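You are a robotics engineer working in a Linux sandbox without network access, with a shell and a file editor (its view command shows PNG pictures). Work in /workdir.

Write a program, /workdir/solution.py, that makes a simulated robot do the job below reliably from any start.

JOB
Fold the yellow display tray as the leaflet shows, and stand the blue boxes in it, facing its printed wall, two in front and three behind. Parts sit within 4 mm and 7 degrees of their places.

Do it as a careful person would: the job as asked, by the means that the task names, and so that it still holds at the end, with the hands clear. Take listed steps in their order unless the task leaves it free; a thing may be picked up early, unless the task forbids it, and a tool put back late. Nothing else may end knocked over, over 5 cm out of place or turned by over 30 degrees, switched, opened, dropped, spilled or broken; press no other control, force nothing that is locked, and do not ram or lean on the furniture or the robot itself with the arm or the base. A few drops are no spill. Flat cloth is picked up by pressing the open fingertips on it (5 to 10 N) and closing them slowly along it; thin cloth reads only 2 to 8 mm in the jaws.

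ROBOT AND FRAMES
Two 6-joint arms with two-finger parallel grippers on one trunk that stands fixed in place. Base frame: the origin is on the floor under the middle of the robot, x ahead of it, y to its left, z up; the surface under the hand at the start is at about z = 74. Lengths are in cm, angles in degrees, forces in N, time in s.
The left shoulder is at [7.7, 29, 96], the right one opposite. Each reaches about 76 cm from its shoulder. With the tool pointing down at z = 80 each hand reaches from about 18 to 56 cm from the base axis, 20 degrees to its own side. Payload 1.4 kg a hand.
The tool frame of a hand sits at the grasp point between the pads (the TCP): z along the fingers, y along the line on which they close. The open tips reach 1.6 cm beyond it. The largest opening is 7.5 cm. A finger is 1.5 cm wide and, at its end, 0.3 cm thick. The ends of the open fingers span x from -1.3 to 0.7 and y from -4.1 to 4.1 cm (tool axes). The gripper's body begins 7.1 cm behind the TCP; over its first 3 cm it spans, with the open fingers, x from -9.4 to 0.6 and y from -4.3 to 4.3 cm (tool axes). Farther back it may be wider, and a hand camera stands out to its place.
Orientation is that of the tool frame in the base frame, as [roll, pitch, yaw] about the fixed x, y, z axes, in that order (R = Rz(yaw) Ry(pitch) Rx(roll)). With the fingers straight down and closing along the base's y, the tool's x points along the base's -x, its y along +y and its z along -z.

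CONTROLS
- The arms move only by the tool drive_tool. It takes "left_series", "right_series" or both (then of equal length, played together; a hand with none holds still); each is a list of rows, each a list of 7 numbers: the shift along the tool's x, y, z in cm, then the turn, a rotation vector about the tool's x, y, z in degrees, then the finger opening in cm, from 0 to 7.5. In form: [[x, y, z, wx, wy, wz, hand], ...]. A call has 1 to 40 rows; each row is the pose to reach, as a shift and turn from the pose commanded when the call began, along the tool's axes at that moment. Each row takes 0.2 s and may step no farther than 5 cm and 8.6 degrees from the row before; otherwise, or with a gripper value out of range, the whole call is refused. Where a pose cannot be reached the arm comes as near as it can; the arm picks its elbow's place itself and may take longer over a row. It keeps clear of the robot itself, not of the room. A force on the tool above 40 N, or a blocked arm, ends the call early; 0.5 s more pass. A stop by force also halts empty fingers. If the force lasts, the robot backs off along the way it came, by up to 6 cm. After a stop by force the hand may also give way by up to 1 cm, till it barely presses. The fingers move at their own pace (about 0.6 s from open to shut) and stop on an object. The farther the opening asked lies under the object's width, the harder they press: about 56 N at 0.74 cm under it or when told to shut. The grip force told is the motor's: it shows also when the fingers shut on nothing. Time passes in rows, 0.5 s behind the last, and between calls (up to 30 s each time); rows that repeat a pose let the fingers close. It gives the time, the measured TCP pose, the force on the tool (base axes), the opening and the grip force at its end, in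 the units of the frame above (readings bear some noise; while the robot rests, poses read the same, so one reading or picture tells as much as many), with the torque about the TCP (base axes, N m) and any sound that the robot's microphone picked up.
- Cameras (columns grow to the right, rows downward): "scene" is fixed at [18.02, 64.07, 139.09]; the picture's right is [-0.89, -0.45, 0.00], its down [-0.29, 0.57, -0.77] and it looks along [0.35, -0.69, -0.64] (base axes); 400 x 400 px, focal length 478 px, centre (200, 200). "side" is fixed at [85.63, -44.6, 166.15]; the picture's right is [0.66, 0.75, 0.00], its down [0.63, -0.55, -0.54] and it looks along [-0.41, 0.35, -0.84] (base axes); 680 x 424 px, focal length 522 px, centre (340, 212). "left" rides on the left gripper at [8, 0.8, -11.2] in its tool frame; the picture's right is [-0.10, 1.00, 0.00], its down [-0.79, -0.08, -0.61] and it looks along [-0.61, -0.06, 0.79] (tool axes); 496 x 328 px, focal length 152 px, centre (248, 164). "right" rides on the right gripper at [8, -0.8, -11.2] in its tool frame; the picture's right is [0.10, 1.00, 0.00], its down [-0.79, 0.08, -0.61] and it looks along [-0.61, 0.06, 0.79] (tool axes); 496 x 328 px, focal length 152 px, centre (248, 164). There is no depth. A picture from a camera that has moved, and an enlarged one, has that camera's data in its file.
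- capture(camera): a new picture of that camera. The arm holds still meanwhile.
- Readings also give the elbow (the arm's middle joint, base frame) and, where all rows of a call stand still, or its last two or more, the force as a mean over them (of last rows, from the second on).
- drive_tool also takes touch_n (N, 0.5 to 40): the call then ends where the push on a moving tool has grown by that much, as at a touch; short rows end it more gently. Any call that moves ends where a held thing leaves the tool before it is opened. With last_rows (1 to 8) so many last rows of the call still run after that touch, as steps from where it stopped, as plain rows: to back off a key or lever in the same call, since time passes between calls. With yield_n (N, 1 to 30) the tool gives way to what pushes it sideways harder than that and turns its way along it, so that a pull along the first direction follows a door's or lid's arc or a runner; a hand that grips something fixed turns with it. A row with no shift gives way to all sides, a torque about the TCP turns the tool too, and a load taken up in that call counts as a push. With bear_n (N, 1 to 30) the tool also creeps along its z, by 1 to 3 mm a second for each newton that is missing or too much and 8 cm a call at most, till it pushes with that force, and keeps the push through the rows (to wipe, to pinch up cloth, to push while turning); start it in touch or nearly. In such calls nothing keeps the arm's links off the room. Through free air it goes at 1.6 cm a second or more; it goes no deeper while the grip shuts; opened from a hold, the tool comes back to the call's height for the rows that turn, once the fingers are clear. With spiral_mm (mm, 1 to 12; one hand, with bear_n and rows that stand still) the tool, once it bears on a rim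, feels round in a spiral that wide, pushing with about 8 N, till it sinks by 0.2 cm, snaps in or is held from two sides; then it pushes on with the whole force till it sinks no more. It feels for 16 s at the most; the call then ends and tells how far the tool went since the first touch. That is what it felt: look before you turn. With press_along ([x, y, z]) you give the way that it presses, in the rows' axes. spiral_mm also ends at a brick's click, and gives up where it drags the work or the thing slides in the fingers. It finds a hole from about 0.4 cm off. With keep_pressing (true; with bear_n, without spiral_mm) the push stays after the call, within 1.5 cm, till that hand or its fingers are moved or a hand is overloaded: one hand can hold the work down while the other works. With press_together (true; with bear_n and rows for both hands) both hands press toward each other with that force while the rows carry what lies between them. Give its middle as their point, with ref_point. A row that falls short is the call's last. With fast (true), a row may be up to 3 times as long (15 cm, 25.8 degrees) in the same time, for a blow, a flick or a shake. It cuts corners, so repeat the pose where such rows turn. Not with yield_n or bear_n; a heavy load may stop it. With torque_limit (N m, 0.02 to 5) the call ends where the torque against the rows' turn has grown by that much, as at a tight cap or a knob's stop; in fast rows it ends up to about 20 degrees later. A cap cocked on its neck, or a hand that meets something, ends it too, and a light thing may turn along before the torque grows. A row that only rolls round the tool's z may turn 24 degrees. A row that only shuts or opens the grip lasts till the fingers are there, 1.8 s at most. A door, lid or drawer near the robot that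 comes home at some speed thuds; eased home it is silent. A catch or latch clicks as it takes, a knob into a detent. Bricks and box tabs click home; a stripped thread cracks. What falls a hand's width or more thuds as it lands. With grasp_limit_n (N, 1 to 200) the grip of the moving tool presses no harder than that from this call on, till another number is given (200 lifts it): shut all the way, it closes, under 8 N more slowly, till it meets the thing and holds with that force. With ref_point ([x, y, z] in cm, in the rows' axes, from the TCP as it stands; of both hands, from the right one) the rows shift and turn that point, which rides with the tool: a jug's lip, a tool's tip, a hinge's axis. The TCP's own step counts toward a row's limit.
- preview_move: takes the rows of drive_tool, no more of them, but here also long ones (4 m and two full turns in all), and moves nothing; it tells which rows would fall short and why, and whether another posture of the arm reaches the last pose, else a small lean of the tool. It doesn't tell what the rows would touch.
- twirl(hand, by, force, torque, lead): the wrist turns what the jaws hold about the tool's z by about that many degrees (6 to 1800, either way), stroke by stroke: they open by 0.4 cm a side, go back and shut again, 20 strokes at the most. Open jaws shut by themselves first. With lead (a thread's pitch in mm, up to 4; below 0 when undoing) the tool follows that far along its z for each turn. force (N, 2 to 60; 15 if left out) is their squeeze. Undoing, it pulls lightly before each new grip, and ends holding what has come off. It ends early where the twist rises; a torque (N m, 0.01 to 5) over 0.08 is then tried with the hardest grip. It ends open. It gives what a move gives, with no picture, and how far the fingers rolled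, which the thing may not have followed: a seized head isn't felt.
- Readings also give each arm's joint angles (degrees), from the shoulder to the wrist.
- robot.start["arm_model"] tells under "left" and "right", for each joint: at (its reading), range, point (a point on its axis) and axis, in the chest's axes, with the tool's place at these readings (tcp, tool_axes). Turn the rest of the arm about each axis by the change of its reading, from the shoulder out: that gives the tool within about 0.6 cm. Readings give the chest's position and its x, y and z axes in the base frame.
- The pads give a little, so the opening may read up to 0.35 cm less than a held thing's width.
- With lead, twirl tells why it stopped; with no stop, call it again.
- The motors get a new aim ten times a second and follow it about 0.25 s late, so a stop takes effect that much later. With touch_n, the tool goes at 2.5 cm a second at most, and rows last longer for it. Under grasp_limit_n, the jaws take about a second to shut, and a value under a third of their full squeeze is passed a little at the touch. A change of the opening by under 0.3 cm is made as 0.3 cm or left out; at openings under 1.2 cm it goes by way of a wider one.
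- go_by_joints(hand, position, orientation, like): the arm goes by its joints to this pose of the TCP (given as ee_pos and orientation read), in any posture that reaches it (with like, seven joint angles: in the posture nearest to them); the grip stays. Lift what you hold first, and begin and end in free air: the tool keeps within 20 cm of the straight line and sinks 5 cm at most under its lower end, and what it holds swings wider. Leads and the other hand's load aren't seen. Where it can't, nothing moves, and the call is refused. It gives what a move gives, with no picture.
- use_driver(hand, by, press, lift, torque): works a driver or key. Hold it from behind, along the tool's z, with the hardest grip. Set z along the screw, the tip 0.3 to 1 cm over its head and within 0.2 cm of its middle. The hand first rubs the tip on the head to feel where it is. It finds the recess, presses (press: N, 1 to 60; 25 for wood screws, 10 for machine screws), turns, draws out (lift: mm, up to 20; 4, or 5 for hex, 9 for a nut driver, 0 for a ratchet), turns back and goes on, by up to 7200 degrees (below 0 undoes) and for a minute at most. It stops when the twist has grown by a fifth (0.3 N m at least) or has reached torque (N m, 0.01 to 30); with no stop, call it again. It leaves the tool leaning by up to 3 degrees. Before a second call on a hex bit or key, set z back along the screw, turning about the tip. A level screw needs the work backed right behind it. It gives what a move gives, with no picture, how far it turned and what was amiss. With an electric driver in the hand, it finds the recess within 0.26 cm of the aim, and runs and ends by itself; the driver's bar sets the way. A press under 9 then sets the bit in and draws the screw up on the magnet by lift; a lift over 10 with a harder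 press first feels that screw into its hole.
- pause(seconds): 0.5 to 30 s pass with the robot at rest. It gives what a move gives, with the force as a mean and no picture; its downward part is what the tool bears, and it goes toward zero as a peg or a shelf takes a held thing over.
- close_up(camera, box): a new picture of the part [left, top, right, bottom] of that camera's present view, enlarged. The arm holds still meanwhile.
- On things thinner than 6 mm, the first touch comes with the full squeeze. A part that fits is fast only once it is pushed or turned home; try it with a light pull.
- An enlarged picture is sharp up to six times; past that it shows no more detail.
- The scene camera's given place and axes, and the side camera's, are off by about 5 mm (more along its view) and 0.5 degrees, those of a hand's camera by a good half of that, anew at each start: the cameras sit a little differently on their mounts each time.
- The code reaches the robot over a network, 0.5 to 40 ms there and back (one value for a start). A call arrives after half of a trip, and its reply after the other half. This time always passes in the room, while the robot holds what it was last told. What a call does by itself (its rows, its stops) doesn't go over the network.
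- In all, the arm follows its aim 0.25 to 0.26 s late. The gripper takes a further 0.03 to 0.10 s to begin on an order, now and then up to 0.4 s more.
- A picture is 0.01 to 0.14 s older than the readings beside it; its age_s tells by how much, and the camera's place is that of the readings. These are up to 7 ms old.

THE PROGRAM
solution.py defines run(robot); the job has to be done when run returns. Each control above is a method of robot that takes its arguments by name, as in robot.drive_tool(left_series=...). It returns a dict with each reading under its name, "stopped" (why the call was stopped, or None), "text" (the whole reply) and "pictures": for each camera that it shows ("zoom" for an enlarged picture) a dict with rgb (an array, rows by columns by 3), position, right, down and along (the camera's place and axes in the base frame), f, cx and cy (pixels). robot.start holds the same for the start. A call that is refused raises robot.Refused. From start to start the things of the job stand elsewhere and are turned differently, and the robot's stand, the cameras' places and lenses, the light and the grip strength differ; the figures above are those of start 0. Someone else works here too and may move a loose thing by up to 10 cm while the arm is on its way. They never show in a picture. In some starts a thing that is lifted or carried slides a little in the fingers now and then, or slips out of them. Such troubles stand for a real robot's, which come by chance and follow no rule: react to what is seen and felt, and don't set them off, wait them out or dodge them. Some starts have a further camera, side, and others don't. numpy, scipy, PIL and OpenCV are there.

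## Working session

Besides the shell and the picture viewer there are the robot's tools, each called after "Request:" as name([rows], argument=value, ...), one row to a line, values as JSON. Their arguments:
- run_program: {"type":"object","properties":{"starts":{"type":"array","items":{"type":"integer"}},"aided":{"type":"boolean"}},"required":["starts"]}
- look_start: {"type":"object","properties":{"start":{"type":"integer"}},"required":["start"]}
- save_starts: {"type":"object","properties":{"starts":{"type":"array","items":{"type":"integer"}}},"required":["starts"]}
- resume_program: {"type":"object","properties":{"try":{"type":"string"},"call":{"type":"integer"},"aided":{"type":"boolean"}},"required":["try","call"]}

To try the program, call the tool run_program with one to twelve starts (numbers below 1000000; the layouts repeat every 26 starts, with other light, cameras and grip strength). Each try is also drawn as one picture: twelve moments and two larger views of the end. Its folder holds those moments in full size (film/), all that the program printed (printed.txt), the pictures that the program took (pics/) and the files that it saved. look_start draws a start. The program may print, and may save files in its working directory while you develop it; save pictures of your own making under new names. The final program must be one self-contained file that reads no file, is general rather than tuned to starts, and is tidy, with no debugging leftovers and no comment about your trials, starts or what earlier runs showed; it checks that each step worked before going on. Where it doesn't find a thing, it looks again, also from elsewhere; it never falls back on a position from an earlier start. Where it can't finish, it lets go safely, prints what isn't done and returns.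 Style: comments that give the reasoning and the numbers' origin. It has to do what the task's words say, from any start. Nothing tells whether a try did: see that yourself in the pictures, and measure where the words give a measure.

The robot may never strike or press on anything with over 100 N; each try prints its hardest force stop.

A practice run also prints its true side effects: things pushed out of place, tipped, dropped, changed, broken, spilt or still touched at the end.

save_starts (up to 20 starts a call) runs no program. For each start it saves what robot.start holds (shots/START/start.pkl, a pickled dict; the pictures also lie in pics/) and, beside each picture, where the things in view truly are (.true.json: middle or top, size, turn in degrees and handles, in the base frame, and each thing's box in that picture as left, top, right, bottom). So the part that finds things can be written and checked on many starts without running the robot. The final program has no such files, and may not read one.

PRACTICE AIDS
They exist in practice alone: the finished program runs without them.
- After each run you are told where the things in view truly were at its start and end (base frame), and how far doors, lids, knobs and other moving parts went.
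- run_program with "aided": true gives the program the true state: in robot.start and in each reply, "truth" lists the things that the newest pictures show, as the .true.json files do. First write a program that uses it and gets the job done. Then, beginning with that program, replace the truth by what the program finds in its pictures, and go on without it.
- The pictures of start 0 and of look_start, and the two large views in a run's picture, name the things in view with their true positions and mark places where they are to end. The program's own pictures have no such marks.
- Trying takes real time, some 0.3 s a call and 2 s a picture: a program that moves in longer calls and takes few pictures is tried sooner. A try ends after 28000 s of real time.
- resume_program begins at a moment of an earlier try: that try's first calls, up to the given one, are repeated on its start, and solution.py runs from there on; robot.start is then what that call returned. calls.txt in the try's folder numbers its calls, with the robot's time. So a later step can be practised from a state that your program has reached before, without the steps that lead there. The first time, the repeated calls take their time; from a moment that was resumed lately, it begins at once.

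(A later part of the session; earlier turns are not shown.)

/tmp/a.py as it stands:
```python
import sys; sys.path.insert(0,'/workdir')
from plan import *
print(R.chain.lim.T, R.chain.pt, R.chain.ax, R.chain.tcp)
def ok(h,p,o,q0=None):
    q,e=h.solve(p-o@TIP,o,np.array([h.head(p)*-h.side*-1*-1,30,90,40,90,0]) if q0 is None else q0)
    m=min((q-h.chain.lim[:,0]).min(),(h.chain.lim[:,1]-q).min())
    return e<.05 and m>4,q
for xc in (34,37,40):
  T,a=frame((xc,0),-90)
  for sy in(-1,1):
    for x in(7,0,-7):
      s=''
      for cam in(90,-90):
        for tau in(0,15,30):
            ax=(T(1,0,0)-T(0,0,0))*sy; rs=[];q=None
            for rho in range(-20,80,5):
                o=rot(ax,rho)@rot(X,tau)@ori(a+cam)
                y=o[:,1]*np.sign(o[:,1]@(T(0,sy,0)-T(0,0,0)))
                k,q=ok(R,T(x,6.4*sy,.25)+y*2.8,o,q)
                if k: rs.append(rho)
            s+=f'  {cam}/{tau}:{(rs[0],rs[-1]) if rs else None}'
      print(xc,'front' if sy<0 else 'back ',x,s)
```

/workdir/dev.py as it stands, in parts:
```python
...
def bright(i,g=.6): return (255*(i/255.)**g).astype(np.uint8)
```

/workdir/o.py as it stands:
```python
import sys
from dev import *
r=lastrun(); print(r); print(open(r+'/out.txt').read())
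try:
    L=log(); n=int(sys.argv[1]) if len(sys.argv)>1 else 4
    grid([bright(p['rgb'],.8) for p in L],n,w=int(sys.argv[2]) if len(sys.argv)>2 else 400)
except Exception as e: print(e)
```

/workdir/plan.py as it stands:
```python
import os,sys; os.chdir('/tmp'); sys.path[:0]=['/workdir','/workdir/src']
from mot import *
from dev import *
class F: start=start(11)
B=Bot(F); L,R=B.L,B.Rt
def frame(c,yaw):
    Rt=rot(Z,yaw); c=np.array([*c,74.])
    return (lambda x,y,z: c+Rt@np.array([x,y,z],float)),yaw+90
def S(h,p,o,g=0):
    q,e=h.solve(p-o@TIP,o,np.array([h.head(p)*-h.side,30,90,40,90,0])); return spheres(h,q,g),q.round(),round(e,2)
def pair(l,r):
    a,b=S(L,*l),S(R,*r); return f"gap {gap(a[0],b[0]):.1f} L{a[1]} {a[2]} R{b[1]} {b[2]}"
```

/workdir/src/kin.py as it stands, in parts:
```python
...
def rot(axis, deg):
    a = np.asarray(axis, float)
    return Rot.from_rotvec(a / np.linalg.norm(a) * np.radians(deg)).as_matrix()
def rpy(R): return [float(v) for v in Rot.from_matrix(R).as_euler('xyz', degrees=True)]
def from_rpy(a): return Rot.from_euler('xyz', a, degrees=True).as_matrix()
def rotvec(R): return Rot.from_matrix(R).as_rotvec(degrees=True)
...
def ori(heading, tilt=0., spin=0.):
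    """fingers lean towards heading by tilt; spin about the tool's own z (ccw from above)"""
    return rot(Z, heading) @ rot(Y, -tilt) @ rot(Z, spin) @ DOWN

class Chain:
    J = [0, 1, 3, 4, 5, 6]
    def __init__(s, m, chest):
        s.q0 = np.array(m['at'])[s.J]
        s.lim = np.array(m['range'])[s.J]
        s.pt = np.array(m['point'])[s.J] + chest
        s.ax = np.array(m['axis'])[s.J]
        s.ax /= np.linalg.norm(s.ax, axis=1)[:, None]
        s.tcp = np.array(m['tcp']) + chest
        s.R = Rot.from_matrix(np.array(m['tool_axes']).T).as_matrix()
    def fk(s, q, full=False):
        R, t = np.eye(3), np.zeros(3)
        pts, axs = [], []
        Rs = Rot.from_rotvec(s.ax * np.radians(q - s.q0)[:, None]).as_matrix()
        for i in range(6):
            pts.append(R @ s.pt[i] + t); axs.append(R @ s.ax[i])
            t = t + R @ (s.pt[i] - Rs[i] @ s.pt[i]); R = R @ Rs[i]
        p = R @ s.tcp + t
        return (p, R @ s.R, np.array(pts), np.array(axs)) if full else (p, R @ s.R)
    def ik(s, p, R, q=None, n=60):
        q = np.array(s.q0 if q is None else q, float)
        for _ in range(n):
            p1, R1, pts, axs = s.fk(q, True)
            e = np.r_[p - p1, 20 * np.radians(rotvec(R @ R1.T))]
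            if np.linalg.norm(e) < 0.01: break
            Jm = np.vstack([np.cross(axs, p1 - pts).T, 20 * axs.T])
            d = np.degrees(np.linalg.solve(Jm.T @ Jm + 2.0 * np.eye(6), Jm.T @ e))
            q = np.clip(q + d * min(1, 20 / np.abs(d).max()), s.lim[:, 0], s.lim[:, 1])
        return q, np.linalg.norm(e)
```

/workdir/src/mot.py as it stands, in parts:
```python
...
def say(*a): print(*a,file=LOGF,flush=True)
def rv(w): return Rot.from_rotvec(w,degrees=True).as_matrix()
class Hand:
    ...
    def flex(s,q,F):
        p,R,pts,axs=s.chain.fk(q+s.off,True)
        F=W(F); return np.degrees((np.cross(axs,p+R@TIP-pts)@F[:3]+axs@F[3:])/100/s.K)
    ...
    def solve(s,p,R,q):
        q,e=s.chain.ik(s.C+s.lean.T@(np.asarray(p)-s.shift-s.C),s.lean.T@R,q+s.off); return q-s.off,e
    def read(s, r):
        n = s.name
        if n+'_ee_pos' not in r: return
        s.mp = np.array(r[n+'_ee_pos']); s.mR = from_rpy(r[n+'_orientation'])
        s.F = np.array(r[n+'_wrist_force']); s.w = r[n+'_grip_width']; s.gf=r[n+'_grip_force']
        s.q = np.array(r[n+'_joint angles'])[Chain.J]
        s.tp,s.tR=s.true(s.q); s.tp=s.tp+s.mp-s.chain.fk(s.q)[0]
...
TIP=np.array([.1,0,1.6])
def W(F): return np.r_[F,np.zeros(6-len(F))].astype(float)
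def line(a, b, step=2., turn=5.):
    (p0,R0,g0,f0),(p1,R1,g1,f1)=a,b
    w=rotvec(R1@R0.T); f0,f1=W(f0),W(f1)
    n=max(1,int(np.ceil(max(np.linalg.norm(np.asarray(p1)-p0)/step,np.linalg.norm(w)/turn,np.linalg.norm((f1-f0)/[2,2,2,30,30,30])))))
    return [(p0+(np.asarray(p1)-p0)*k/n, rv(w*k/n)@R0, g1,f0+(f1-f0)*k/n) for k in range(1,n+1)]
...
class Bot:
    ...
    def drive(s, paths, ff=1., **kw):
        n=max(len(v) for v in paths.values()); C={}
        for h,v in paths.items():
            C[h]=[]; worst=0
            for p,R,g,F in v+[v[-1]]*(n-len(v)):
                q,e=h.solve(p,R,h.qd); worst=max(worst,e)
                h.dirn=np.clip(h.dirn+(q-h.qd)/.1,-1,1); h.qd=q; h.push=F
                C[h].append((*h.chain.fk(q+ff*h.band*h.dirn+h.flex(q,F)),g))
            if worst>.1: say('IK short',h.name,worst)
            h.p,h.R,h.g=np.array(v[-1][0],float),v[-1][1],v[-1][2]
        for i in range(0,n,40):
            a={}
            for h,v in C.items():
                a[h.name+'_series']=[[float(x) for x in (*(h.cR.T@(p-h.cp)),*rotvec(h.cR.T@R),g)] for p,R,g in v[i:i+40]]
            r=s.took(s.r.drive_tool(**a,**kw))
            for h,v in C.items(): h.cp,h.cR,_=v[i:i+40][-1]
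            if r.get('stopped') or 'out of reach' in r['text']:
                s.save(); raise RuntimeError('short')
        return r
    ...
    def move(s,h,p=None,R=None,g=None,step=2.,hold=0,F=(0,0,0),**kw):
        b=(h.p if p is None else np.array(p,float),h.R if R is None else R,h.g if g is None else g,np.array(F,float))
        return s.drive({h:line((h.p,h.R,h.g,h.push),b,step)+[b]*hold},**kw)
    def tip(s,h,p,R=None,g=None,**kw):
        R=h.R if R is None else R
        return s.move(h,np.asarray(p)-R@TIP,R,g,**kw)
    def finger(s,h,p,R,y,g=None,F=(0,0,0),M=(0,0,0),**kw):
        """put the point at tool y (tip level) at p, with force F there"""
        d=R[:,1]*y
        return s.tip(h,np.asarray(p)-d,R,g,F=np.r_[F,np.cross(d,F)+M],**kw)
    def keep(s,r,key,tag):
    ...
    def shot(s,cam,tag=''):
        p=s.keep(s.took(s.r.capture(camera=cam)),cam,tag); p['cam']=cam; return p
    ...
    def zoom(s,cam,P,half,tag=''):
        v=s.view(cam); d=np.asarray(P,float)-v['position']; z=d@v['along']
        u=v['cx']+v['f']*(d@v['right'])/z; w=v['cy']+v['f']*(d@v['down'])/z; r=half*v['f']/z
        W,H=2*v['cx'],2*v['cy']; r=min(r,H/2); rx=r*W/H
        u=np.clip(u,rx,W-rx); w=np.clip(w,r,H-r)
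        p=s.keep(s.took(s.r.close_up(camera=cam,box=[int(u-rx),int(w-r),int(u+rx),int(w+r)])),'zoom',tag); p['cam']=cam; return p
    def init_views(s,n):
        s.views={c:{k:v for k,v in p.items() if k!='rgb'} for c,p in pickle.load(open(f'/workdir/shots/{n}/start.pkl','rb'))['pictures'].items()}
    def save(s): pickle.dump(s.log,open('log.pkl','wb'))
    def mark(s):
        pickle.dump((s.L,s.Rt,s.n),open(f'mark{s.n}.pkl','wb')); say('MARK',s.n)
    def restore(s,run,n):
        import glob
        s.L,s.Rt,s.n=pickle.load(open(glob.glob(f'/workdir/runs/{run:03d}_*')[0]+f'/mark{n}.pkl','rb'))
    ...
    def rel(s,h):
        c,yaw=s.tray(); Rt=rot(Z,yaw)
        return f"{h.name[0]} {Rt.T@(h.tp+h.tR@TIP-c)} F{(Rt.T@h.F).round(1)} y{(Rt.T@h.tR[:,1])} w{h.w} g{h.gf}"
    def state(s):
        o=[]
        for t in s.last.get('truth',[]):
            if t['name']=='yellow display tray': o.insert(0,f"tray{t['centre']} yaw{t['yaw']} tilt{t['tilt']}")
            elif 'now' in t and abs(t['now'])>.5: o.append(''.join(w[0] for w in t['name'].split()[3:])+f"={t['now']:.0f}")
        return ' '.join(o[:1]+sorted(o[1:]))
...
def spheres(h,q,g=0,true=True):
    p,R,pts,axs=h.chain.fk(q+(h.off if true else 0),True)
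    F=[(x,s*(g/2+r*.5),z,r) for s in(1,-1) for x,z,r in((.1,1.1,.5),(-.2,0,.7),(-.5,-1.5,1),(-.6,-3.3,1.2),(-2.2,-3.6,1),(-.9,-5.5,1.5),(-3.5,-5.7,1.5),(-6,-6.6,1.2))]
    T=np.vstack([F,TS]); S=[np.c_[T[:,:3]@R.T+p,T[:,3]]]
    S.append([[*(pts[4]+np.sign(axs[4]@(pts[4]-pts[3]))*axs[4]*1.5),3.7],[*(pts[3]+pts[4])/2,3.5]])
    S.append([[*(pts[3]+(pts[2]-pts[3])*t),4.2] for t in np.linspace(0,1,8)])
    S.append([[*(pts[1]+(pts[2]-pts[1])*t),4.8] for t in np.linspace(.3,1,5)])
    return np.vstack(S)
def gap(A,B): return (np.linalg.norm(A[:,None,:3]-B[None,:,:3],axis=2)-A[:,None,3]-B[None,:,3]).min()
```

```bash
cd /workdir; python3 - <<'E'
s=open('/workdir/src/kin.py').read()
s=s[:s.index('class Chain')]
s=s.replace("""    a = np.asarray(axis, float)
    return Rot.from_rotvec(a / np.linalg.norm(a) * np.radians(deg)).as_matrix()
""","""    x, y, z = np.asarray(axis, float) / np.linalg.norm(axis)
    k, t = np.array([[0, -z, y], [z, 0, -x], [-y, x, 0]]), np.radians(deg)
    return np.eye(3) + np.sin(t) * k + (1 - np.cos(t)) * k @ k
def wrap(a, period=360.): return (a + period / 2) % period - period / 2
def turn_between(axis, a, b):
    return np.degrees(np.arctan2(np.linalg.det([axis, a, b]), a @ b - (a @ axis) * (b @ axis)))
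""")
s+='''class Chain:
    J = [0, 1, 3, 4, 5, 6]
    def __init__(s, m, chest):
        s.q0 = np.array(m['at'])[s.J]
        s.lim = np.array(m['range'])[s.J]
        s.pt = np.array(m['point'])[s.J] + chest
        s.ax = np.array(m['axis'])[s.J]
        s.ax /= np.linalg.norm(s.ax, axis=1)[:, None]
        s.tcp = np.array(m['tcp']) + chest
        s.R = Rot.from_matrix(np.array(m['tool_axes']).T).as_matrix()
    def fk(s, q, full=False):
        R, t = np.eye(3), np.zeros(3)
        pts, axs = [], []
        Rs = Rot.from_rotvec(s.ax * np.radians(q - s.q0)[:, None]).as_matrix()
        for i in range(6):
            pts.append(R @ s.pt[i] + t); axs.append(R @ s.ax[i])
            t = t + R @ (s.pt[i] - Rs[i] @ s.pt[i]); R = R @ Rs[i]
        p = R @ s.tcp + t
        return (p, R @ s.R, np.array(pts), np.array(axs)) if full else (p, R @ s.R)
    def guess(s, p, R):
        a, c, n = s.ax, s.pt, s.ax[1]
        D = R @ s.R.T
        w0 = c[5] + a[5] * (a[5] @ (c[4] - c[5]))
        w = p + D @ (w0 - s.tcp) - c[0]
        d0 = turn_between(a[0], w0 - c[0], w)
        back = rot(a[0], -d0)
        D, w = back @ D, c[0] + back @ w
        now = turn_between(a[4], n, a[5])
        d4 = np.sign(now) * np.degrees(np.arccos(np.clip(n @ D @ a[5], -1, 1))) - now
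        pitch = turn_between(n, rot(a[4], d4) @ a[5], D @ a[5])
        d5 = turn_between(a[5], a[4], rot(a[4], -d4) @ rot(n, -pitch) @ D @ a[4])
        upper, fore = c[2] - c[1], c[3] - c[2]
        span = w - rot(n, pitch) @ (w0 - c[3]) - c[1]
        cos = (span @ span - upper @ upper - fore @ fore) / (2 * np.linalg.norm(upper) * np.linalg.norm(fore))
        now = turn_between(n, upper, fore)
        d2 = np.sign(now) * np.degrees(np.arccos(np.clip(cos, -1, 1))) - now
        d1 = turn_between(n, upper + rot(n, d2) @ fore, span)
        return s.q0 + [d0, d1, d2 * np.sign(n @ a[2]), (pitch - d1 - d2) * np.sign(n @ a[3]), d4, d5]
    def ik(s, p, R, q=None):
        q = s.guess(p, R); q[5] = wrap(q[5])
        for _ in range(6):
            p1, R1, pts, axs = s.fk(q, True)
            e = np.r_[p - p1, 20 * np.radians(rotvec(R @ R1.T))]
            if not 0.01 < np.linalg.norm(e) < 2: break
            Jm = np.vstack([np.cross(axs, p1 - pts).T, 20 * axs.T])
            q = q + np.degrees(np.linalg.solve(Jm.T @ Jm + 1.0 * np.eye(6), Jm.T @ e))
        return q, np.linalg.norm(e) + max(0, -s.room(q))
    def room(s, q): return min((q - s.lim[:, 0]).min(), (s.lim[:, 1] - q).min())
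'''
open('/workdir/src/kin.py','w').write(s)
s=open('/workdir/src/mot.py').read()
s=s.replace("""if worst>.1: say('IK short',h.name,worst)""","""if worst>.1: s.save(); raise RuntimeError(f'IK short {h.name} {worst} {q}')""")
open('/workdir/src/mot.py','w').write(s)
E
cat > /tmp/b.py <<'E'
import sys; sys.path.insert(0,'/workdir')
from plan import *
rng=np.random.default_rng(0)
for h in(L,R):
  bad=0
  for i in range(500):
    q=rng.uniform([-80,-30,20,-85,10,-115],[80,80,140,85,170,115]); q2,e=h.chain.ik(*h.chain.fk(q))
    if abs(q2-q).max()>.5: bad+=1; print(q,q2,e) if bad<3 else 0
  print(bad)
E
python3 /tmp/b.py; python3 /tmp/a.py
```

```text
[ 21.91  -0.32  24.92 -82.19 140.12  94.93] [ 22.    -0.25  24.78 277.82 140.05  94.86] 189.81966670513287
[-32.05  16.5   23.4  -63.87 117.3   33.85] [-32.05  16.49  23.41 296.12 117.3   33.85] 208.12228101251287
36
[ 27.4  -24.61  41.56  21.21  77.6  -45.51] [-152.61   -9.62   46.76  284.73  102.4   134.5 ] 196.7274783419645
[ 23.19 -18.43  31.42 -60.08 101.25 -41.63] [-156.82   -6.44   37.85   15.69   78.74  138.37] 20.373364130439434
44
[[-148.  -88.    2.  -88.    2. -118.]
 [ 173.  118.  175.   88.  178.  118.]] [[  5.99 -29.99  91.9 ]
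 [  7.44 -31.37  95.99]
 [ 15.16 -38.75 120.13]
 [ 33.39 -56.17 119.27]
 [ 36.3  -58.95 111.91]
 [ 33.46 -56.27 108.34]] [[ 0.    0.    1.  ]
 [ 0.69  0.72  0.  ]
 [ 0.69  0.72  0.  ]
 [ 0.69  0.72  0.  ]
 [-0.72  0.69 -0.01]
 [ 0.   -0.01 -1.  ]] [ 29.1  -56.42  95.22]
34 front 7   90/0:(-20, 45)  90/15:(-20, 50)  90/30:(-20, 60)  -90/0:(45, 50)  -90/15:(35, 55)  -90/30:(30, 65)
34 front 0   90/0:(-20, 35)  90/15:(-20, 50)  90/30:(-20, 60)  -90/0:None  -90/15:(55, 55)  -90/30:(60, 65)
34 front -7   90/0:(-20, 25)  90/15:(-20, 45)  90/30:(-20, 60)  -90/0:None  -90/15:None  -90/30:None
34 back  7   90/0:(-15, 75)  90/15:(-20, 70)  90/30:(-20, 60)  -90/0:(-20, 65)  -90/15:(-20, 60)  -90/30:(-20, 55)
34 back  0   90/0:(-5, 75)  90/15:(-15, 75)  90/30:(-20, 65)  -90/0:(75, 75)  -90/15:(60, 65)  -90/30:(40, 60)
34 back  -7   90/0:(10, 75)  90/15:(-5, 75)  90/30:(-20, 75)  -90/0:None  -90/15:(65, 75)  -90/30:(55, 70)
37 front 7   90/0:(-20, 40)  90/15:(-20, 45)  90/30:(-20, 55)  -90/0:(40, 45)  -90/15:(30, 50)  -90/30:(20, 60)
37 front 0   90/0:(-20, 30)  90/15:(-20, 45)  90/30:(-20, 55)  -90/0:None  -90/15:None  -90/30:(55, 60)
37 front -7   90/0:(-20, 20)  90/15:(-20, 35)  90/30:(-20, 50)  -90/0:None  -90/15:None  -90/30:None
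37 back  7   90/0:(-10, 75)  90/15:(-20, 70)  90/30:(-20, 60)  -90/0:(-20, 70)  -90/15:(-20, 60)  -90/30:(-20, 60)
37 back  0   90/0:(0, 75)  90/15:(-10, 75)  90/30:(-20, 70)  -90/0:(70, 75)  -90/15:(55, 70)  -90/30:(35, 65)
37 back  -7   90/0:(15, 75)  90/15:(0, 75)  90/30:(-10, 75)  -90/0:(75, 75)  -90/15:(65, 75)  -90/30:(55, 70)
40 front 7   90/0:(-20, 35)  90/15:(-20, 40)  90/30:(-20, 50)  -90/0:(35, 40)  -90/15:(25, 50)  -90/30:(10, 55)
40 front 0   90/0:(-20, 25)  90/15:(-20, 40)  90/30:(-20, 50)  -90/0:None  -90/15:None  -90/30:(50, 55)
40 front -7   90/0:(-20, 15)  90/15:(-20, 30)  90/30:(-20, 45)  -90/0:None  -90/15:None  -90/30:None
40 back  7   90/0:(-5, 75)  90/15:(-10, 70)  90/30:(-20, 65)  -90/0:(-10, 70)  -90/15:(-20, 65)  -90/30:(-20, 65)
40 back  0   90/0:(10, 75)  90/15:(-5, 75)  90/30:(-15, 70)  -90/0:(65, 75)  -90/15:(45, 70)  -90/30:(-20, 70)
40 back  -7   90/0:(25, 75)  90/15:(10, 75)  90/30:(-5, 75)  -90/0:(75, 75)  -90/15:(60, 75)  -90/30:(50, 75)
```

```bash
cd /workdir; sed -i 's/q = s.guess(p, R); q\[5\] = wrap(q\[5\])/q = wrap(s.guess(p, R))/' src/kin.py
cat > /tmp/a.py <<'E'
import sys; sys.path.insert(0,'/workdir')
from plan import *
T,a=frame((38,0),-90); V=lambda x,y,z:T(x,y,z)-T(0,0,0)
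def SS(h,p,o,g,F):
    q,e=h.solve(p-o@TIP,o,h.q); qc=q+h.flex(q,F)
    return spheres(h,q,g),spheres(h,qc,g),min(h.chain.room(q),h.chain.room(qc))
for sy in(-1,1):
  for xh,xp,lean,tau in((-4,4,25,0),(-4,4,25,15),(-3,4,30,15),(-2,4,35,15),(-2,3,35,25),(-1,3,40,25)):
    s=''
    for th,rho in((16,0),(50,10),(90,20),(125,20),(160,20)):
        t=np.radians(th); M=70*np.radians(.4*th+9); r=4.2
        F=V(0,-sy*np.sin(t),np.cos(t))*M/r if th>=90 else V(0,-sy*10,0)
        o=rot(V(sy,0,0),rho)@rot(X,tau)@ori(a+90); y=o[:,1]*np.sign(o[:,1]@V(0,-sy,0))
        A=SS(R,T(xp,sy*(6.9+r*np.cos(t)),r*np.sin(t))+y*2,o,4,F)
        Bq=SS(L,T(xh,-sy*2,.25),rot(X,-lean)@ori(a),0,-F*[.5,.5,0]+[0,0,-22])
        s+=f' | {gap(A[0],Bq[0]):.1f} {gap(A[1],Bq[1]):.1f} r{A[2]:.0f} {Bq[2]:.0f} z{(A[0][:,2]-A[0][:,3])[16:].min()-74:.0f}'
    print(sy,xh,xp,lean,tau,s)
E
python3 /tmp/a.py
```

```text
-1 -4 4 25 0  | 1.8 1.6 r50 55 z9 | 1.8 0.9 r36 55 z11 | -1.0 1.0 r19 53 z10 | -1.9 0.5 r15 52 z9 | -2.0 0.1 r14 56 z7
-1 -4 4 25 15  | 4.7 5.6 r56 55 z9 | 4.3 4.4 r51 55 z10 | 1.8 4.5 r34 53 z10 | 1.4 4.5 r30 52 z9 | 0.8 4.1 r30 56 z7
-1 -3 4 30 15  | 4.8 5.8 r56 58 z9 | 4.3 4.9 r51 58 z10 | 1.9 5.0 r34 56 z10 | 1.4 5.3 r30 56 z9 | 0.7 4.6 r30 60 z7
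-1 -2 4 35 15  | 4.9 6.1 r56 57 z9 | 4.4 5.4 r51 57 z10 | 1.9 5.5 r34 57 z10 | 1.5 6.0 r30 57 z9 | 0.7 5.1 r30 57 z7
-1 -2 3 35 25  | 6.1 7.4 r49 57 z8 | 5.3 6.8 r62 57 z9 | 3.2 6.9 r43 57 z10 | 2.7 7.6 r40 57 z9 | 1.9 6.9 r40 57 z7
-1 -1 3 40 25  | 6.3 7.5 r49 52 z8 | 5.4 7.4 r62 52 z9 | 3.3 7.5 r43 52 z10 | 2.8 8.1 r40 52 z9 | 1.9 7.2 r40 52 z7
1 -4 4 25 0  | -2.0 0.3 r12 66 z9 | -1.3 0.4 r31 66 z11 | -1.6 2.0 r45 66 z10 | -1.5 5.1 r47 66 z9 | -1.8 3.8 r56 66 z7
1 -4 4 25 15  | 1.4 4.0 r29 66 z9 | 2.0 5.0 r46 66 z10 | 1.7 6.4 r61 66 z10 | 1.8 9.1 r57 66 z9 | 1.4 8.9 r53 66 z7
1 -3 4 30 15  | 1.4 4.6 r29 62 z9 | 2.0 5.4 r46 62 z10 | 1.8 6.7 r61 62 z10 | 1.9 9.1 r57 62 z9 | 1.3 9.2 r53 62 z7
1 -2 4 35 15  | 1.4 5.1 r29 57 z9 | 2.1 5.7 r46 57 z10 | 1.8 7.1 r61 57 z10 | 2.0 9.2 r57 57 z9 | 1.3 9.4 r53 57 z7
1 -2 3 35 25  | 2.8 6.3 r39 57 z8 | 3.4 6.6 r55 57 z9 | 3.2 8.0 r58 57 z10 | 3.3 10.4 r50 57 z9 | 2.6 11.4 r46 57 z7
1 -1 3 40 25  | 2.8 6.7 r39 53 z8 | 3.5 7.0 r55 53 z9 | 3.3 8.4 r58 53 z10 | 3.4 10.5 r50 53 z9 | 2.6 11.3 r46 53 z7
```

```bash
cd /workdir
cat > src/ex.py <<'E'
from mot import *
def both(B,goals,step=2.,hold=0,**kw):
    """goals: hand -> (tip,R,g,F)"""
    ends={h:(np.asarray(p)-R@TIP,R,g,W(F)) for h,(p,R,g,F) in goals.items()}
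    n=max(len(line((h.p,h.R,h.g,h.push),e,step)) for h,e in ends.items())
    P={}
    for h,(p,R,g,F) in ends.items():
        w=rotvec(R@h.R.T); f0=W(h.push)
        P[h]=[(h.p+(p-h.p)*k/n,rv(w*k/n)@h.R,g,f0+(F-f0)*k/n) for k in range(1,n+1)]; P[h]+=[P[h][-1]]*hold
    return B.drive(P,**kw)
def ang(B,n):
    v=[t['now'] for t in B.last['truth'] if n in t['name']]
    return v[0] if v else None
def pinch(B,h,hinge,out,o0,k,top,width=5.37,D=22,N=12):
    """hinge: point on crease (z=table), out: unit outward"""
    sg=np.sign(o0[:,1]@-out); ax=np.cross(out,Z); O=lambda r: rot(ax,r)@o0
    g=width+1.5; p=hinge-.7*out+.25*Z
    B.finger(h,p+7*Z,O(-2),sg*g/2,g); B.shot(h.name)
    B.finger(h,p,O(-2),sg*g/2,step=1.)
    B.finger(h,p,O(-2),sg*g/2,F=-D*Z,M=-ax*20)
    B.finger(h,p,O(-2),sg*(width+.6)/2,0,F=-4*out-D*Z,M=-ax*20,grasp_limit_n=N,hold=5); say('pinched',B.rel(h),B.state())
    for an in (10,20,30,top):
        m=k*np.radians(min(an,.4*an+9))
        B.finger(h,p,O(an-2),sg*h.w/2,0,F=-4*out-D*Z,M=ax*m)
    say('rolled',B.rel(h),B.state())
    B.finger(h,p,O(10),sg*h.w/2,0,F=-10*Z)
    B.finger(h,p,O(10),sg*h.w/2,7,hold=2)
    say('let go',B.state())
E
cat > solution.py <<'E'
import sys; sys.path.insert(0,'/workdir/src')
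from ex import *
def run(robot):
    B=Bot(robot); B.init_views(11); B.restore(13,27); L,R=B.L,B.Rt
    T,a=B.frame(); V=lambda x,y,z:T(x,y,z)-T(0,0,0)
    B.move(L,L.p); B.move(L,L.p+[0,0,5])
    oL,oR=rot(X,-10)@ori(0,5),rot(X,10)@ori(0,5)
    B.tip(L,T(-9,0,4),oL,0); B.tip(R,T(9,0,4),oR,0)
    both(B,{L:(T(-9,0,.25),oL,0,0*Z),R:(T(9,0,.25),oR,0,0*Z)},1)
    both(B,{L:(T(-9,0,.25),oL,0,-5*Z),R:(T(9,0,.25),oR,0,-5*Z)},1)
    goal=np.array([38.5,-3.5,74.25]); P={L:T(-9,0,.25),R:T(9,0,.25)}
    for i in range(3):
        T,a=B.frame(); G={}
        for h,o in((L,oL),(R,oR)):
            d=goal+9*h.side*Y-T(-9*h.side,0,.25); P[h]=P[h]+d
            G[h]=(P[h],o,0,-5*Z+d/max(1,np.linalg.norm(d))*2.5)
        both(B,G,1); say(B.state(),B.rel(L),B.rel(R))
    both(B,{h:(h.tp+h.tR@TIP,h.R,0,0*Z) for h in(L,R)},1)
    T,a=B.frame()
    both(B,{L:(T(-16,0,12),oL,0,0*Z),R:(T(9,0,10),oR,0,0*Z)}); say(B.state()); B.mark()
    T,a=B.frame()
    sy=-1; out=V(0,sy,0); ax=np.cross(out,Z)
    pinch(B,R,T(7,6.9*sy,0),out,ori(a+90),70,36)
    g=4; O=lambda r: rot(ax,r)@rot(V(0,1,0),18)@ori(a+90); sg=np.sign(O(0)[:,1]@out); H=T(4.5,6.9*sy,.12)
    B.move(R,R.p+2*Z)
    B.finger(R,H+6.3*out+3*Z,O(-8),sg*g/2,g)
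    B.finger(R,H+6.0*out+.4*Z,O(-8),sg*g/2,g,step=1)
    oL=rot(V(0,1,0),-30)@ori(a)
    B.tip(L,T(-4,-sy*2,5),oL,0); B.tip(L,T(-4,-sy*2,.4),step=1); B.tip(L,T(-4,-sy*2,.4),F=-22*Z); B.shot('right'); B.mark()
    for th in(18,25,35,50,70,90,105,120,135,150,160):
        t=np.radians(th); m=70*np.radians(.4*th+9); r=4.3
        if th<90: p=H+5.37*(np.cos(t)*out+np.sin(t)*Z)-1.0*Z; f=min(m,70*np.radians(th-14))/5.37/np.sin(t); F=-f*out
        else: p=H+r*(np.cos(t)*out+np.sin(t)*Z); F=m/r*(-np.sin(t)*out+np.cos(t)*Z)
        o=O(-8); d=o[:,1]*sg*g/2
        both(B,{R:(p-d,o,g,np.r_[F,np.cross(d,F)]),L:(T(-4,-sy*2,.4),oL,0,-22*Z-.5*F*[1,1,0])},1)
        say(th,B.rel(R),(R.tp-R.p),B.state())
    B.shot('right'); B.shot('left'); B.shot('scene')
    for th in(140,120,100,80):
        t=np.radians(th); m=70*np.radians(max(0,th-87))
        p=H+r*(np.cos(t)*out+np.sin(t)*Z); F=m/r*(-np.sin(t)*out+np.cos(t)*Z)
        both(B,{R:(p-d,o,g,np.r_[F,np.cross(d,F)]),L:(T(-4,-sy*2,.4),oL,0,-22*Z-.5*F*[1,1,0])},1)
    B.move(R,R.p+out+3*Z); say(B.state()); B.shot('right')
    B.mark()
    B.save()
E
```

```text
(no output)
```

Request:
resume_program(try="013_start11", call=27, aided=true)

```text
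start 11: the program ran to its end; ended at 106 s after 49 calls; force stops 0; side effects: offer tray is still touched; picture: runs/020_start11/film.png
truly, at the start (base frame, cm): yellow display tray middle [47.2, -6.9, 74.1], turned -91.0 degrees; cistern block box middle [40.4, 20.1, 78.1], turned -107.0 degrees; cistern block box middle [49.7, 25.2, 78.1], turned -81.0 degrees; cistern block box middle [28.3, -24.8, 78.1], turned -69.0 degrees; cistern block box middle [41.0, -40.0, 78.1], turned -106.0 degrees; cistern block box middle [57.0, -37.3, 78.1], turned -111.0 degrees; yellow display tray left front ear middle [38.1, 7.4, 74.1], turned to 0.0 degrees (shut 90.0, open 0.0); yellow display tray left outer wall middle [47.6, 7.1, 74.1], turned to 0.0 degrees (shut 90.0, open 0.0); yellow display tray left wall top middle [47.6, 10.1, 74.1], turned to 0.0 degrees (shut 90.0, open 0.0); yellow display tray front wall middle [37.7, -6.7, 74.1], turned to 0.0 degrees (shut 90.0, open 0.0); yellow display tray left inner wall middle [47.7, 13.0, 74.1], turned to 0.0 degrees (shut 90.0, open 0.0); yellow display tray left back ear middle [57.0, 6.9, 74.1], turned to 0.0 degrees (shut 90.0, open 0.0); yellow display tray back wall middle [56.8, -7.1, 74.1], turned to 0.0 degrees (shut 90.0, open 0.0); yellow display tray right front ear middle [37.5, -20.8, 74.1], turned to 0.0 degrees (shut 90.0, open 0.0); yellow display tray right outer wall middle [46.9, -20.9, 74.1], turned to 0.0 degrees (shut 90.0, open 0.0); yellow display tray right wall top middle [46.8, -23.9, 74.1], turned to 0.0 degrees (shut 90.0, open 0.0)
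truly, at the end (base frame, cm): yellow display tray middle [40.8, -3.5, 74.1], turned -94.0 degrees; cistern block box middle [36.4, 22.4, 78.1], turned -148.0 degrees; cistern block box middle [49.7, 25.2, 78.1], turned -81.0 degrees; cistern block box middle [27.9, -24.9, 78.1], turned -70.0 degrees; cistern block box middle [41.0, -40.0, 78.1], turned -106.0 degrees; cistern block box middle [57.0, -37.3, 78.1], turned -111.0 degrees; yellow display tray left outer wall middle [41.8, 10.4, 74.2], turned to 0.1 degrees (shut 90.0, open 0.0); yellow display tray front wall middle [31.3, -2.8, 74.9], turned to 16.3 degrees (shut 90.0, open 0.0); yellow display tray back wall middle [50.3, -4.2, 74.2], turned to 0.0 degrees (shut 90.0, open 0.0); yellow display tray left wall top middle [42.0, 13.4, 74.2], turned to 0.0 degrees (shut 90.0, open 0.0); yellow display tray right front ear middle [30.4, -16.9, 74.9], turned to 0.0 degrees (shut 90.0, open 0.0); yellow display tray left back ear middle [51.2, 9.8, 74.2], turned to 0.0 degrees (shut 90.0, open 0.0); yellow display tray left front ear middle [32.5, 11.2, 74.9], turned to 0.0 degrees (shut 90.0, open 0.0); yellow display tray left inner wall middle [42.2, 16.3, 74.2], turned to 0.0 degrees (shut 90.0, open 0.0); yellow display tray right outer wall middle [39.7, -17.5, 74.2], turned to 0.5 degrees (shut 90.0, open 0.0); yellow display tray right wall top middle [39.5, -20.5, 74.2], turned to -0.0 degrees (shut 90.0, open 0.0)
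truly, parts that move: yellow display tray left front ear turns from 90 (shut) to 0 (open) degrees: 0 at the start, 0 to 0 on the way, 0 at the end; yellow display tray left outer wall turns from 90 (shut) to 0 (open) degrees: 0 at the start, 0 to 0.1 on the way, 0.1 at the end; yellow display tray left wall top turns from 90 (shut) to 0 (open) degrees: 0 at the start, 0 to 0.1 on the way, 0 at the end; yellow display tray front wall turns from 90 (shut) to 0 (open) degrees: 0 at the start, 0 to 33.6 on the way, 16.3 at the end; yellow display tray left inner wall turns from 90 (shut) to 0 (open) degrees: 0 at the start, 0 to 0 on the way, 0 at the end; yellow display tray left back ear turns from 90 (shut) to 0 (open) degrees: 0 at the start, 0 to 0 on the way, 0 at the end; yellow display tray back wall turns from 90 (shut) to 0 (open) degrees: 0 at the start, 0 to 0 on the way, 0 at the end; yellow display tray right front ear turns from 90 (shut) to 0 (open) degrees: 0 at the start, 0 to 0 on the way, 0 at the end
```

```bash
cd /workdir; python3 o.py 3 496
```

```text
/workdir/runs/020_start11
tray[40.4, -3.5, 74.1] yaw-101.0 tilt0 l [-8.77 -3.51  0.21] F[0.6 8.2 3.2] y[-0.97 -0.19 -0.16] w0.0 g35.7 r [ 9.42 -0.44  0.31] F[-1.3  4.5  4.2] y[-0.97 -0.18  0.17] w0.0 g39.5
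tray[39.7, -3.4, 74.1] yaw-99.0 tilt0 l [-8.51 -5.87  0.21] F[-0.1  5.6  2.9] y[-0.97 -0.16 -0.17] w0.0 g35.4 r [ 9.5  -0.11  0.31] F[-1.6  2.2  3.2] y[-0.97 -0.15  0.17] w0.0 g39.5
tray[39.2, -3.3, 74.1] yaw-97.0 tilt0 l [-8.39 -7.48  0.18] F[-1.1  6.6  3.1] y[-0.98 -0.13 -0.17] w0.0 g35.3 r [9.66 0.22 0.26] F[ 0.2 -3.3  5.1] y[-0.98 -0.12  0.17] w0.0 g39.6
tray[39.2, -3.3, 74.2] yaw-97.0 tilt0
MARK 38
pinched r [ 7.18 -9.14  0.09] F[ 0.3 -6.3 21.8] y[ 0.   -1.   -0.04] w5.7 g12.8 tray[39.1, -3.3, 74.2] yaw-97.0 tilt0
rolled r [ 7.12 -8.08  1.24] F[-0.6  0.  21.5] y[ 0.02 -0.84  0.55] w3.51 g0.0 tray[39.3, -3.3, 74.2] yaw-97.0 tilt0 fw=15
let go tray[40.7, -3.5, 74.1] yaw-95.0 tilt0 fw=11
MARK 56
18 r [  3.33 -10.3    1.6 ] F[ 1.3 -2.   0.1] y[-0.06 -0.98 -0.19] w3.96 g0.0 [1.51 0.43 0.52] tray[40.8, -3.5, 74.1] yaw-94.0 tilt0 fw=12
25 r [ 3.19 -9.59  2.34] F[-4.2 -2.5 -2.7] y[-0.06 -0.98 -0.21] w4.0 g1.9 [1.96 0.54 0.65] tray[40.8, -3.5, 74.1] yaw-94.0 tilt0 fw=17
35 r [ 2.66 -5.99  4.75] F[-2.6  0.8  0.4] y[-0.09 -0.94 -0.31] w3.96 g0.1 [4.95 0.86 2.18] tray[40.8, -3.5, 74.1] yaw-94.0 tilt0 fw=16
50 r [ 2.51 -4.49  6.15] F[ 0.4 -0.2 -1.1] y[-0.1  -0.94 -0.34] w3.96 g0.1 [5.47 1.01 2.53] tray[40.8, -3.5, 74.1] yaw-94.0 tilt0 fw=16
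70 r [ 2.62 -2.36  7.35] F[ 2.4 -2.7  0.6] y[-0.11 -0.93 -0.36] w3.96 g0.1 [5.95 0.95 2.78] tray[40.8, -3.5, 74.1] yaw-94.0 tilt0 fw=16
90 r [2.59 1.76 9.1 ] F[ 2.1 -3.7  1.1] y[-0.13 -0.89 -0.44] w3.96 g0.2 [8.11 0.93 4.22] tray[40.8, -3.5, 74.1] yaw-94.0 tilt0 fw=16
105 r [3.43 2.97 8.32] F[ 1.5 -3.2  0.1] y[-0.12 -0.89 -0.44] w3.96 g0.0 [8.15 0.18 3.59] tray[40.8, -3.5, 74.1] yaw-94.0 tilt0 fw=16
120 r [4.32 3.66 6.84] F[ 0.9 -3.5  1.7] y[-0.11 -0.9  -0.43] w3.96 g0.1 [ 7.77 -0.59  2.56] tray[40.8, -3.5, 74.1] yaw-94.0 tilt0 fw=16
135 r [4.82 3.15 4.35] F[ 3.9 -5.8  0.7] y[-0.09 -0.92 -0.39] w3.96 g0.0 [ 6.42 -0.92  0.8 ] tray[40.8, -3.5, 74.1] yaw-94.0 tilt0 fw=16
150 r [5.91 1.18 1.34] F[ 1.3 -1.8  2. ] y[-0.07 -0.95 -0.29] w3.96 g0.1 [ 3.87 -1.74 -1.25] tray[40.8, -3.5, 74.1] yaw-94.0 tilt0 fw=16
160 r [5.93 0.73 0.97] F[-0.6  1.3  5.5] y[-0.06 -0.96 -0.27] w3.92 g0.0 [ 3.13 -1.69 -0.93] tray[40.8, -3.5, 74.1] yaw-94.0 tilt0 fw=16
tray[40.8, -3.5, 74.1] yaw-94.0 tilt0 fw=16
MARK 76
```

View /workdir/pics/m.png

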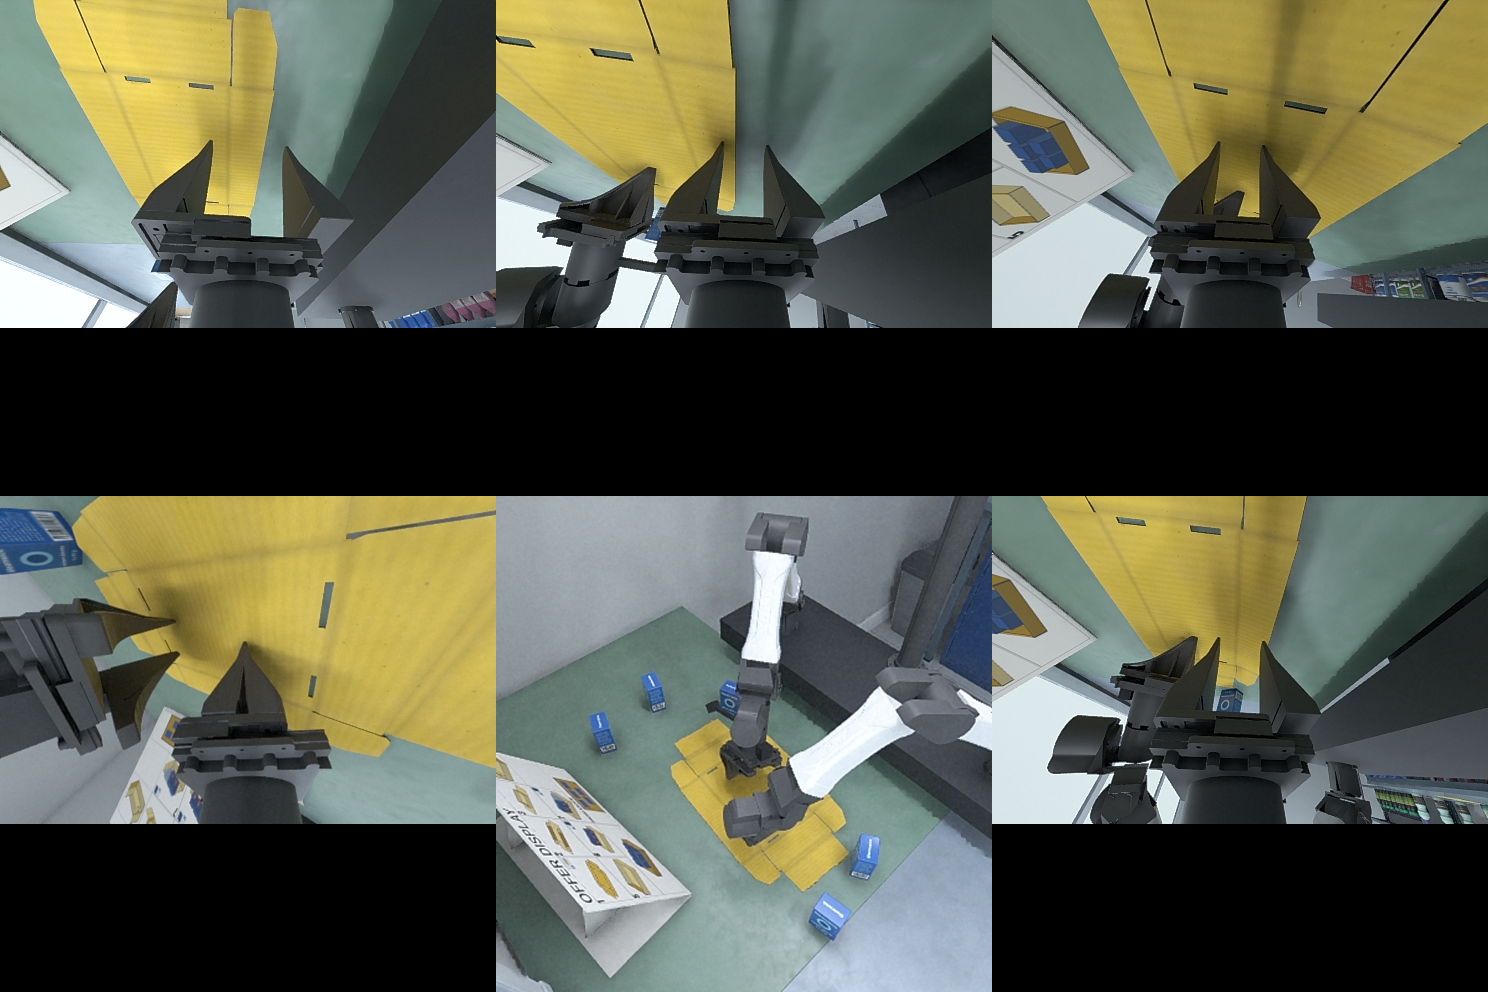

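```bash
cd /workdir
python3 - <<'E'
s=open('/workdir/src/mot.py').read()
s=s.replace("def finger(s,h,p,R,y,g=None,F=(0,0,0),M=(0,0,0),**kw):","def finger(s,h,p,R,y,g=None,F=(0,0,0),M=(0,0,0),x=0,**kw):").replace("d=R[:,1]*y\n","d=R[:,1]*y+R[:,0]*x\n")
open('/workdir/src/mot.py','w').write(s)
s=open('/workdir/o.py').read()
s=s.replace("bright(p['rgb'],.8) for","bright(p['rgb'][67:333] if p['rgb'].shape[0]==p['rgb'].shape[1] else p['rgb'],.8) for")
open('/workdir/o.py','w').write(s)
E
cat >> src/ex.py <<'E'
def row(p,R,y,g,F=0*Z,M=0*Z,x=.45):
    d=R[:,1]*y+R[:,0]*x
    return (p-d-R@TIP,R,g,np.r_[F,np.cross(d,F)+M])
def path(B,h,rows,step=1.,**kw):
    P=[(h.p,h.R,h.g,W(h.push))]
    for r in rows: P+=line(P[-1],r,step)
    return B.drive({h:P[1:]},**kw)
def wall(B,h,sy,X0=6,tau=22,top=50,D=22,k=70):
    T,a=B.frame(); V=lambda x,y,z:T(x,y,z)-T(0,0,0)
    out=V(0,sy,0); ax=np.cross(out,Z); o0=rot(V(0,1,0),tau)@ori(a+90)
    O=lambda r: rot(ax,r)@o0; sg=np.sign(o0[:,1]@-out); H=T(X0,6.9*sy,.25)
    g=6.9; p=H-.7*out
    mom=lambda th,rest=0:k*np.radians(min(th-rest,.4*th+9))
    path(B,h,[row(p+7*Z,O(-2),sg*g/2,g)],2); B.shot(h.name)
    path(B,h,[row(p,O(-2),sg*g/2,g),row(p,O(-2),sg*g/2,g,-D*Z,-ax*20)])
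    path(B,h,[row(p,O(-2),sg*3,0,-6*out-D*Z,-ax*20)]*5,grasp_limit_n=14); say('pinched',B.rel(h),B.state()); B.zoom(h.name,H+2.5*out,4)
    p=H-.3*out
    path(B,h,[row(p,O(r),sg*2.8,0,-6*out-D*Z,ax*mom(r+2)) for r in(5,12)]); say('r12',B.rel(h),B.state())
    path(B,h,[row(p,O(r),sg*2.75,0,-6*out-D*Z,ax*mom(r+2)) for r in(20,30,40)],grasp_limit_n=20); say('r40',B.rel(h),B.state())
    p=H-.2*out
    path(B,h,[row(p,O(15),sg*2.75,0,-D*Z)]+[row(p,O(15),sg*g/2,g,-D*Z) for g in(5.8,6.2,6.2)]+[row(p,O(0),sg*3.1,6.2,-D*Z)]); say('open',B.rel(h),B.state())
    for i in range(4):
        w=h.w
        path(B,h,[row(p,O(0),sg*max(0,w-1.5)/2,0,-D*Z)]*6,grasp_limit_n=25); w=h.w; say('shut',B.rel(h),B.state())
        th=np.degrees(np.arccos(np.clip((w-.2)/5.37,0,1)))
        path(B,h,[row(p,O(r),sg*w/2,0,-D*Z,ax*mom(th+r,th if w>1 else 45)) for r in np.linspace(0,top,6)]); say('rolled',B.rel(h),B.state())
        w=h.w
        if w<1: B.shot(h.name)
        path(B,h,[row(p,O(0),sg*w/2,0,-D*Z)]+[row(p,O(0),sg*g/2,g,-D*Z) for g in(w+.4,w+.8,w+.8)]); say('open',B.rel(h),B.state())
        if w<1: break
    path(B,h,[row(p,O(0),sg*g/2,g,-10*Z) for g in(1.5,2,2.5,3,3)]+[row(p,O(0),sg*1.5,3),row(p+7*Z,O(0),sg*1.5,3)]); B.shot(h.name); say('free',B.state())
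def overbend(B,h,sy,X0=6,tau=22,top=160,D=25,k=70,r=3.8,a_=5.6,rest=75):
    T,a=B.frame(); V=lambda x,y,z:T(x,y,z)-T(0,0,0)
    out=V(0,sy,0); ax=np.cross(out,Z); o0=rot(V(0,1,0),tau)@ori(a+90)
    O=lambda r: rot(ax,r)@o0; sg=np.sign(o0[:,1]@-out); H=T(X0,6.9*sy,.25); p=H-a_*out
    def at(th,m):
        t=np.radians(th); u,z=a_+r*np.cos(t)+.15,r*np.sin(t); g=min(7.5,np.hypot(u,z)); f=m/r
        return row(p,O(np.degrees(np.arctan2(z,u))),sg*g/2,g,-D*Z-.5*f*np.sin(t)*out,-ax*0)
    q=at(rest-3,0)
    path(B,h,[row(p+5*Z,q[1],sg*3.75,7.5),row(p,q[1],sg*3.75,7.5),row(p,q[1],sg*3.75,7.5,-D*Z)],grasp_limit_n=200); say('pin',B.rel(h),B.state())
    for A in((85,95,105),(112,120,128),(135,142,150),(155,top,top,top)):
        path(B,h,[at(th,k*np.radians(min(th-rest,.4*th+9))) for th in A]); say(A[-1],B.rel(h),B.state())
    B.shot(h.name)
    path(B,h,[at(th,k*np.radians(max(0,th-87))) for th in np.arange(top-8,70,-8)]+[row(p,q[1],sg*3.75,7.5),row(p+7*Z,q[1],sg*3.75,7.5)]); B.shot(h.name); say('free',B.state())
E
cat > solution.py <<'E'
import sys; sys.path.insert(0,'/workdir/src')
from ex import *
def run(robot):
    B=Bot(robot); B.init_views(11); B.restore(20,38); L,R=B.L,B.Rt
    B.move(L,L.p+[-2,10,4])
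    wall(B,R,-1); B.mark()
    overbend(B,R,-1); B.mark()
    B.save()
E
```

```text
(no output)
```

Request:
resume_program(try="020_start11", call=38, aided=true)

```text
start 11: the program ran to its end; ended at 108 s after 23 calls; force stops 0; side effects: none; picture: runs/021_start11/film.png
truly, at the start (base frame, cm): yellow display tray middle [47.2, -6.9, 74.1], turned -91.0 degrees; cistern block box middle [40.4, 20.1, 78.1], turned -107.0 degrees; cistern block box middle [49.7, 25.2, 78.1], turned -81.0 degrees; cistern block box middle [28.3, -24.8, 78.1], turned -69.0 degrees; cistern block box middle [41.0, -40.0, 78.1], turned -106.0 degrees; cistern block box middle [57.0, -37.3, 78.1], turned -111.0 degrees; yellow display tray left front ear middle [38.1, 7.4, 74.1], turned to 0.0 degrees (shut 90.0, open 0.0); yellow display tray left outer wall middle [47.6, 7.1, 74.1], turned to 0.0 degrees (shut 90.0, open 0.0); yellow display tray left wall top middle [47.6, 10.1, 74.1], turned to 0.0 degrees (shut 90.0, open 0.0); yellow display tray front wall middle [37.7, -6.7, 74.1], turned to 0.0 degrees (shut 90.0, open 0.0); yellow display tray left inner wall middle [47.7, 13.0, 74.1], turned to 0.0 degrees (shut 90.0, open 0.0); yellow display tray left back ear middle [57.0, 6.9, 74.1], turned to 0.0 degrees (shut 90.0, open 0.0); yellow display tray back wall middle [56.8, -7.1, 74.1], turned to 0.0 degrees (shut 90.0, open 0.0); yellow display tray right front ear middle [37.5, -20.8, 74.1], turned to 0.0 degrees (shut 90.0, open 0.0); yellow display tray right outer wall middle [46.9, -20.9, 74.1], turned to 0.0 degrees (shut 90.0, open 0.0); yellow display tray right wall top middle [46.8, -23.9, 74.1], turned to 0.0 degrees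 (shut 90.0, open 0.0)
truly, at the end (base frame, cm): yellow display tray middle [39.2, -3.1, 74.1], turned -95.0 degrees; cistern block box middle [36.3, 22.5, 78.1], turned -153.0 degrees; cistern block box middle [49.7, 25.2, 78.1], turned -81.0 degrees; cistern block box middle [28.0, -24.9, 78.1], turned -70.0 degrees; cistern block box middle [41.0, -40.0, 78.1], turned -106.0 degrees; cistern block box middle [57.0, -37.3, 78.1], turned -111.0 degrees; yellow display tray front wall middle [29.7, -2.3, 74.5], turned to 7.7 degrees (shut 90.0, open 0.0); yellow display tray right outer wall middle [38.0, -17.0, 74.2], turned to 0.9 degrees (shut 90.0, open 0.0); yellow display tray right front ear middle [28.6, -16.3, 74.5], turned to 0.3 degrees (shut 90.0, open 0.0); yellow display tray right wall top middle [37.7, -20.0, 74.2], turned to -0.0 degrees (shut 90.0, open 0.0); yellow display tray right inner wall middle [37.5, -22.9, 74.3], turned to -0.0 degrees (shut 90.0, open 0.0); yellow display tray back wall middle [48.7, -3.9, 74.2], turned to 0.0 degrees (shut 90.0, open 0.0); yellow display tray left inner wall middle [40.9, 16.7, 74.3], turned to 0.0 degrees (shut 90.0, open 0.0); yellow display tray right back ear middle [47.4, -17.9, 74.2], turned to 0.0 degrees (shut 90.0, open 0.0); yellow display tray left wall top middle [40.7, 13.8, 74.2], turned to 0.0 degrees (shut 90.0, open 0.0); yellow display tray left outer wall middle [40.4, 10.8, 74.2], turned to 0.9 degrees (shut 90.0, open 0.0)
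truly, parts that move: yellow display tray left front ear turns from 90 (shut) to 0 (open) degrees: 0 at the start, 0 to 0 on the way, 0 at the end; yellow display tray left outer wall turns from 90 (shut) to 0 (open) degrees: 0 at the start, 0 to 1.5 on the way, 0.9 at the end; yellow display tray left wall top turns from 90 (shut) to 0 (open) degrees: 0 at the start, 0 to 0.1 on the way, 0 at the end; yellow display tray front wall turns from 90 (shut) to 0 (open) degrees: 0 at the start, 0 to 14.3 on the way, 7.7 at the end; yellow display tray left inner wall turns from 90 (shut) to 0 (open) degrees: 0 at the start, 0 to 0 on the way, 0 at the end; yellow display tray left back ear turns from 90 (shut) to 0 (open) degrees: 0 at the start, 0 to 0 on the way, 0 at the end; yellow display tray back wall turns from 90 (shut) to 0 (open) degrees: 0 at the start, 0 to 0 on the way, 0 at the end; yellow display tray right front ear turns from 90 (shut) to 0 (open) degrees: 0 at the start, 0 to 0.3 on the way, 0.3 at the end
```

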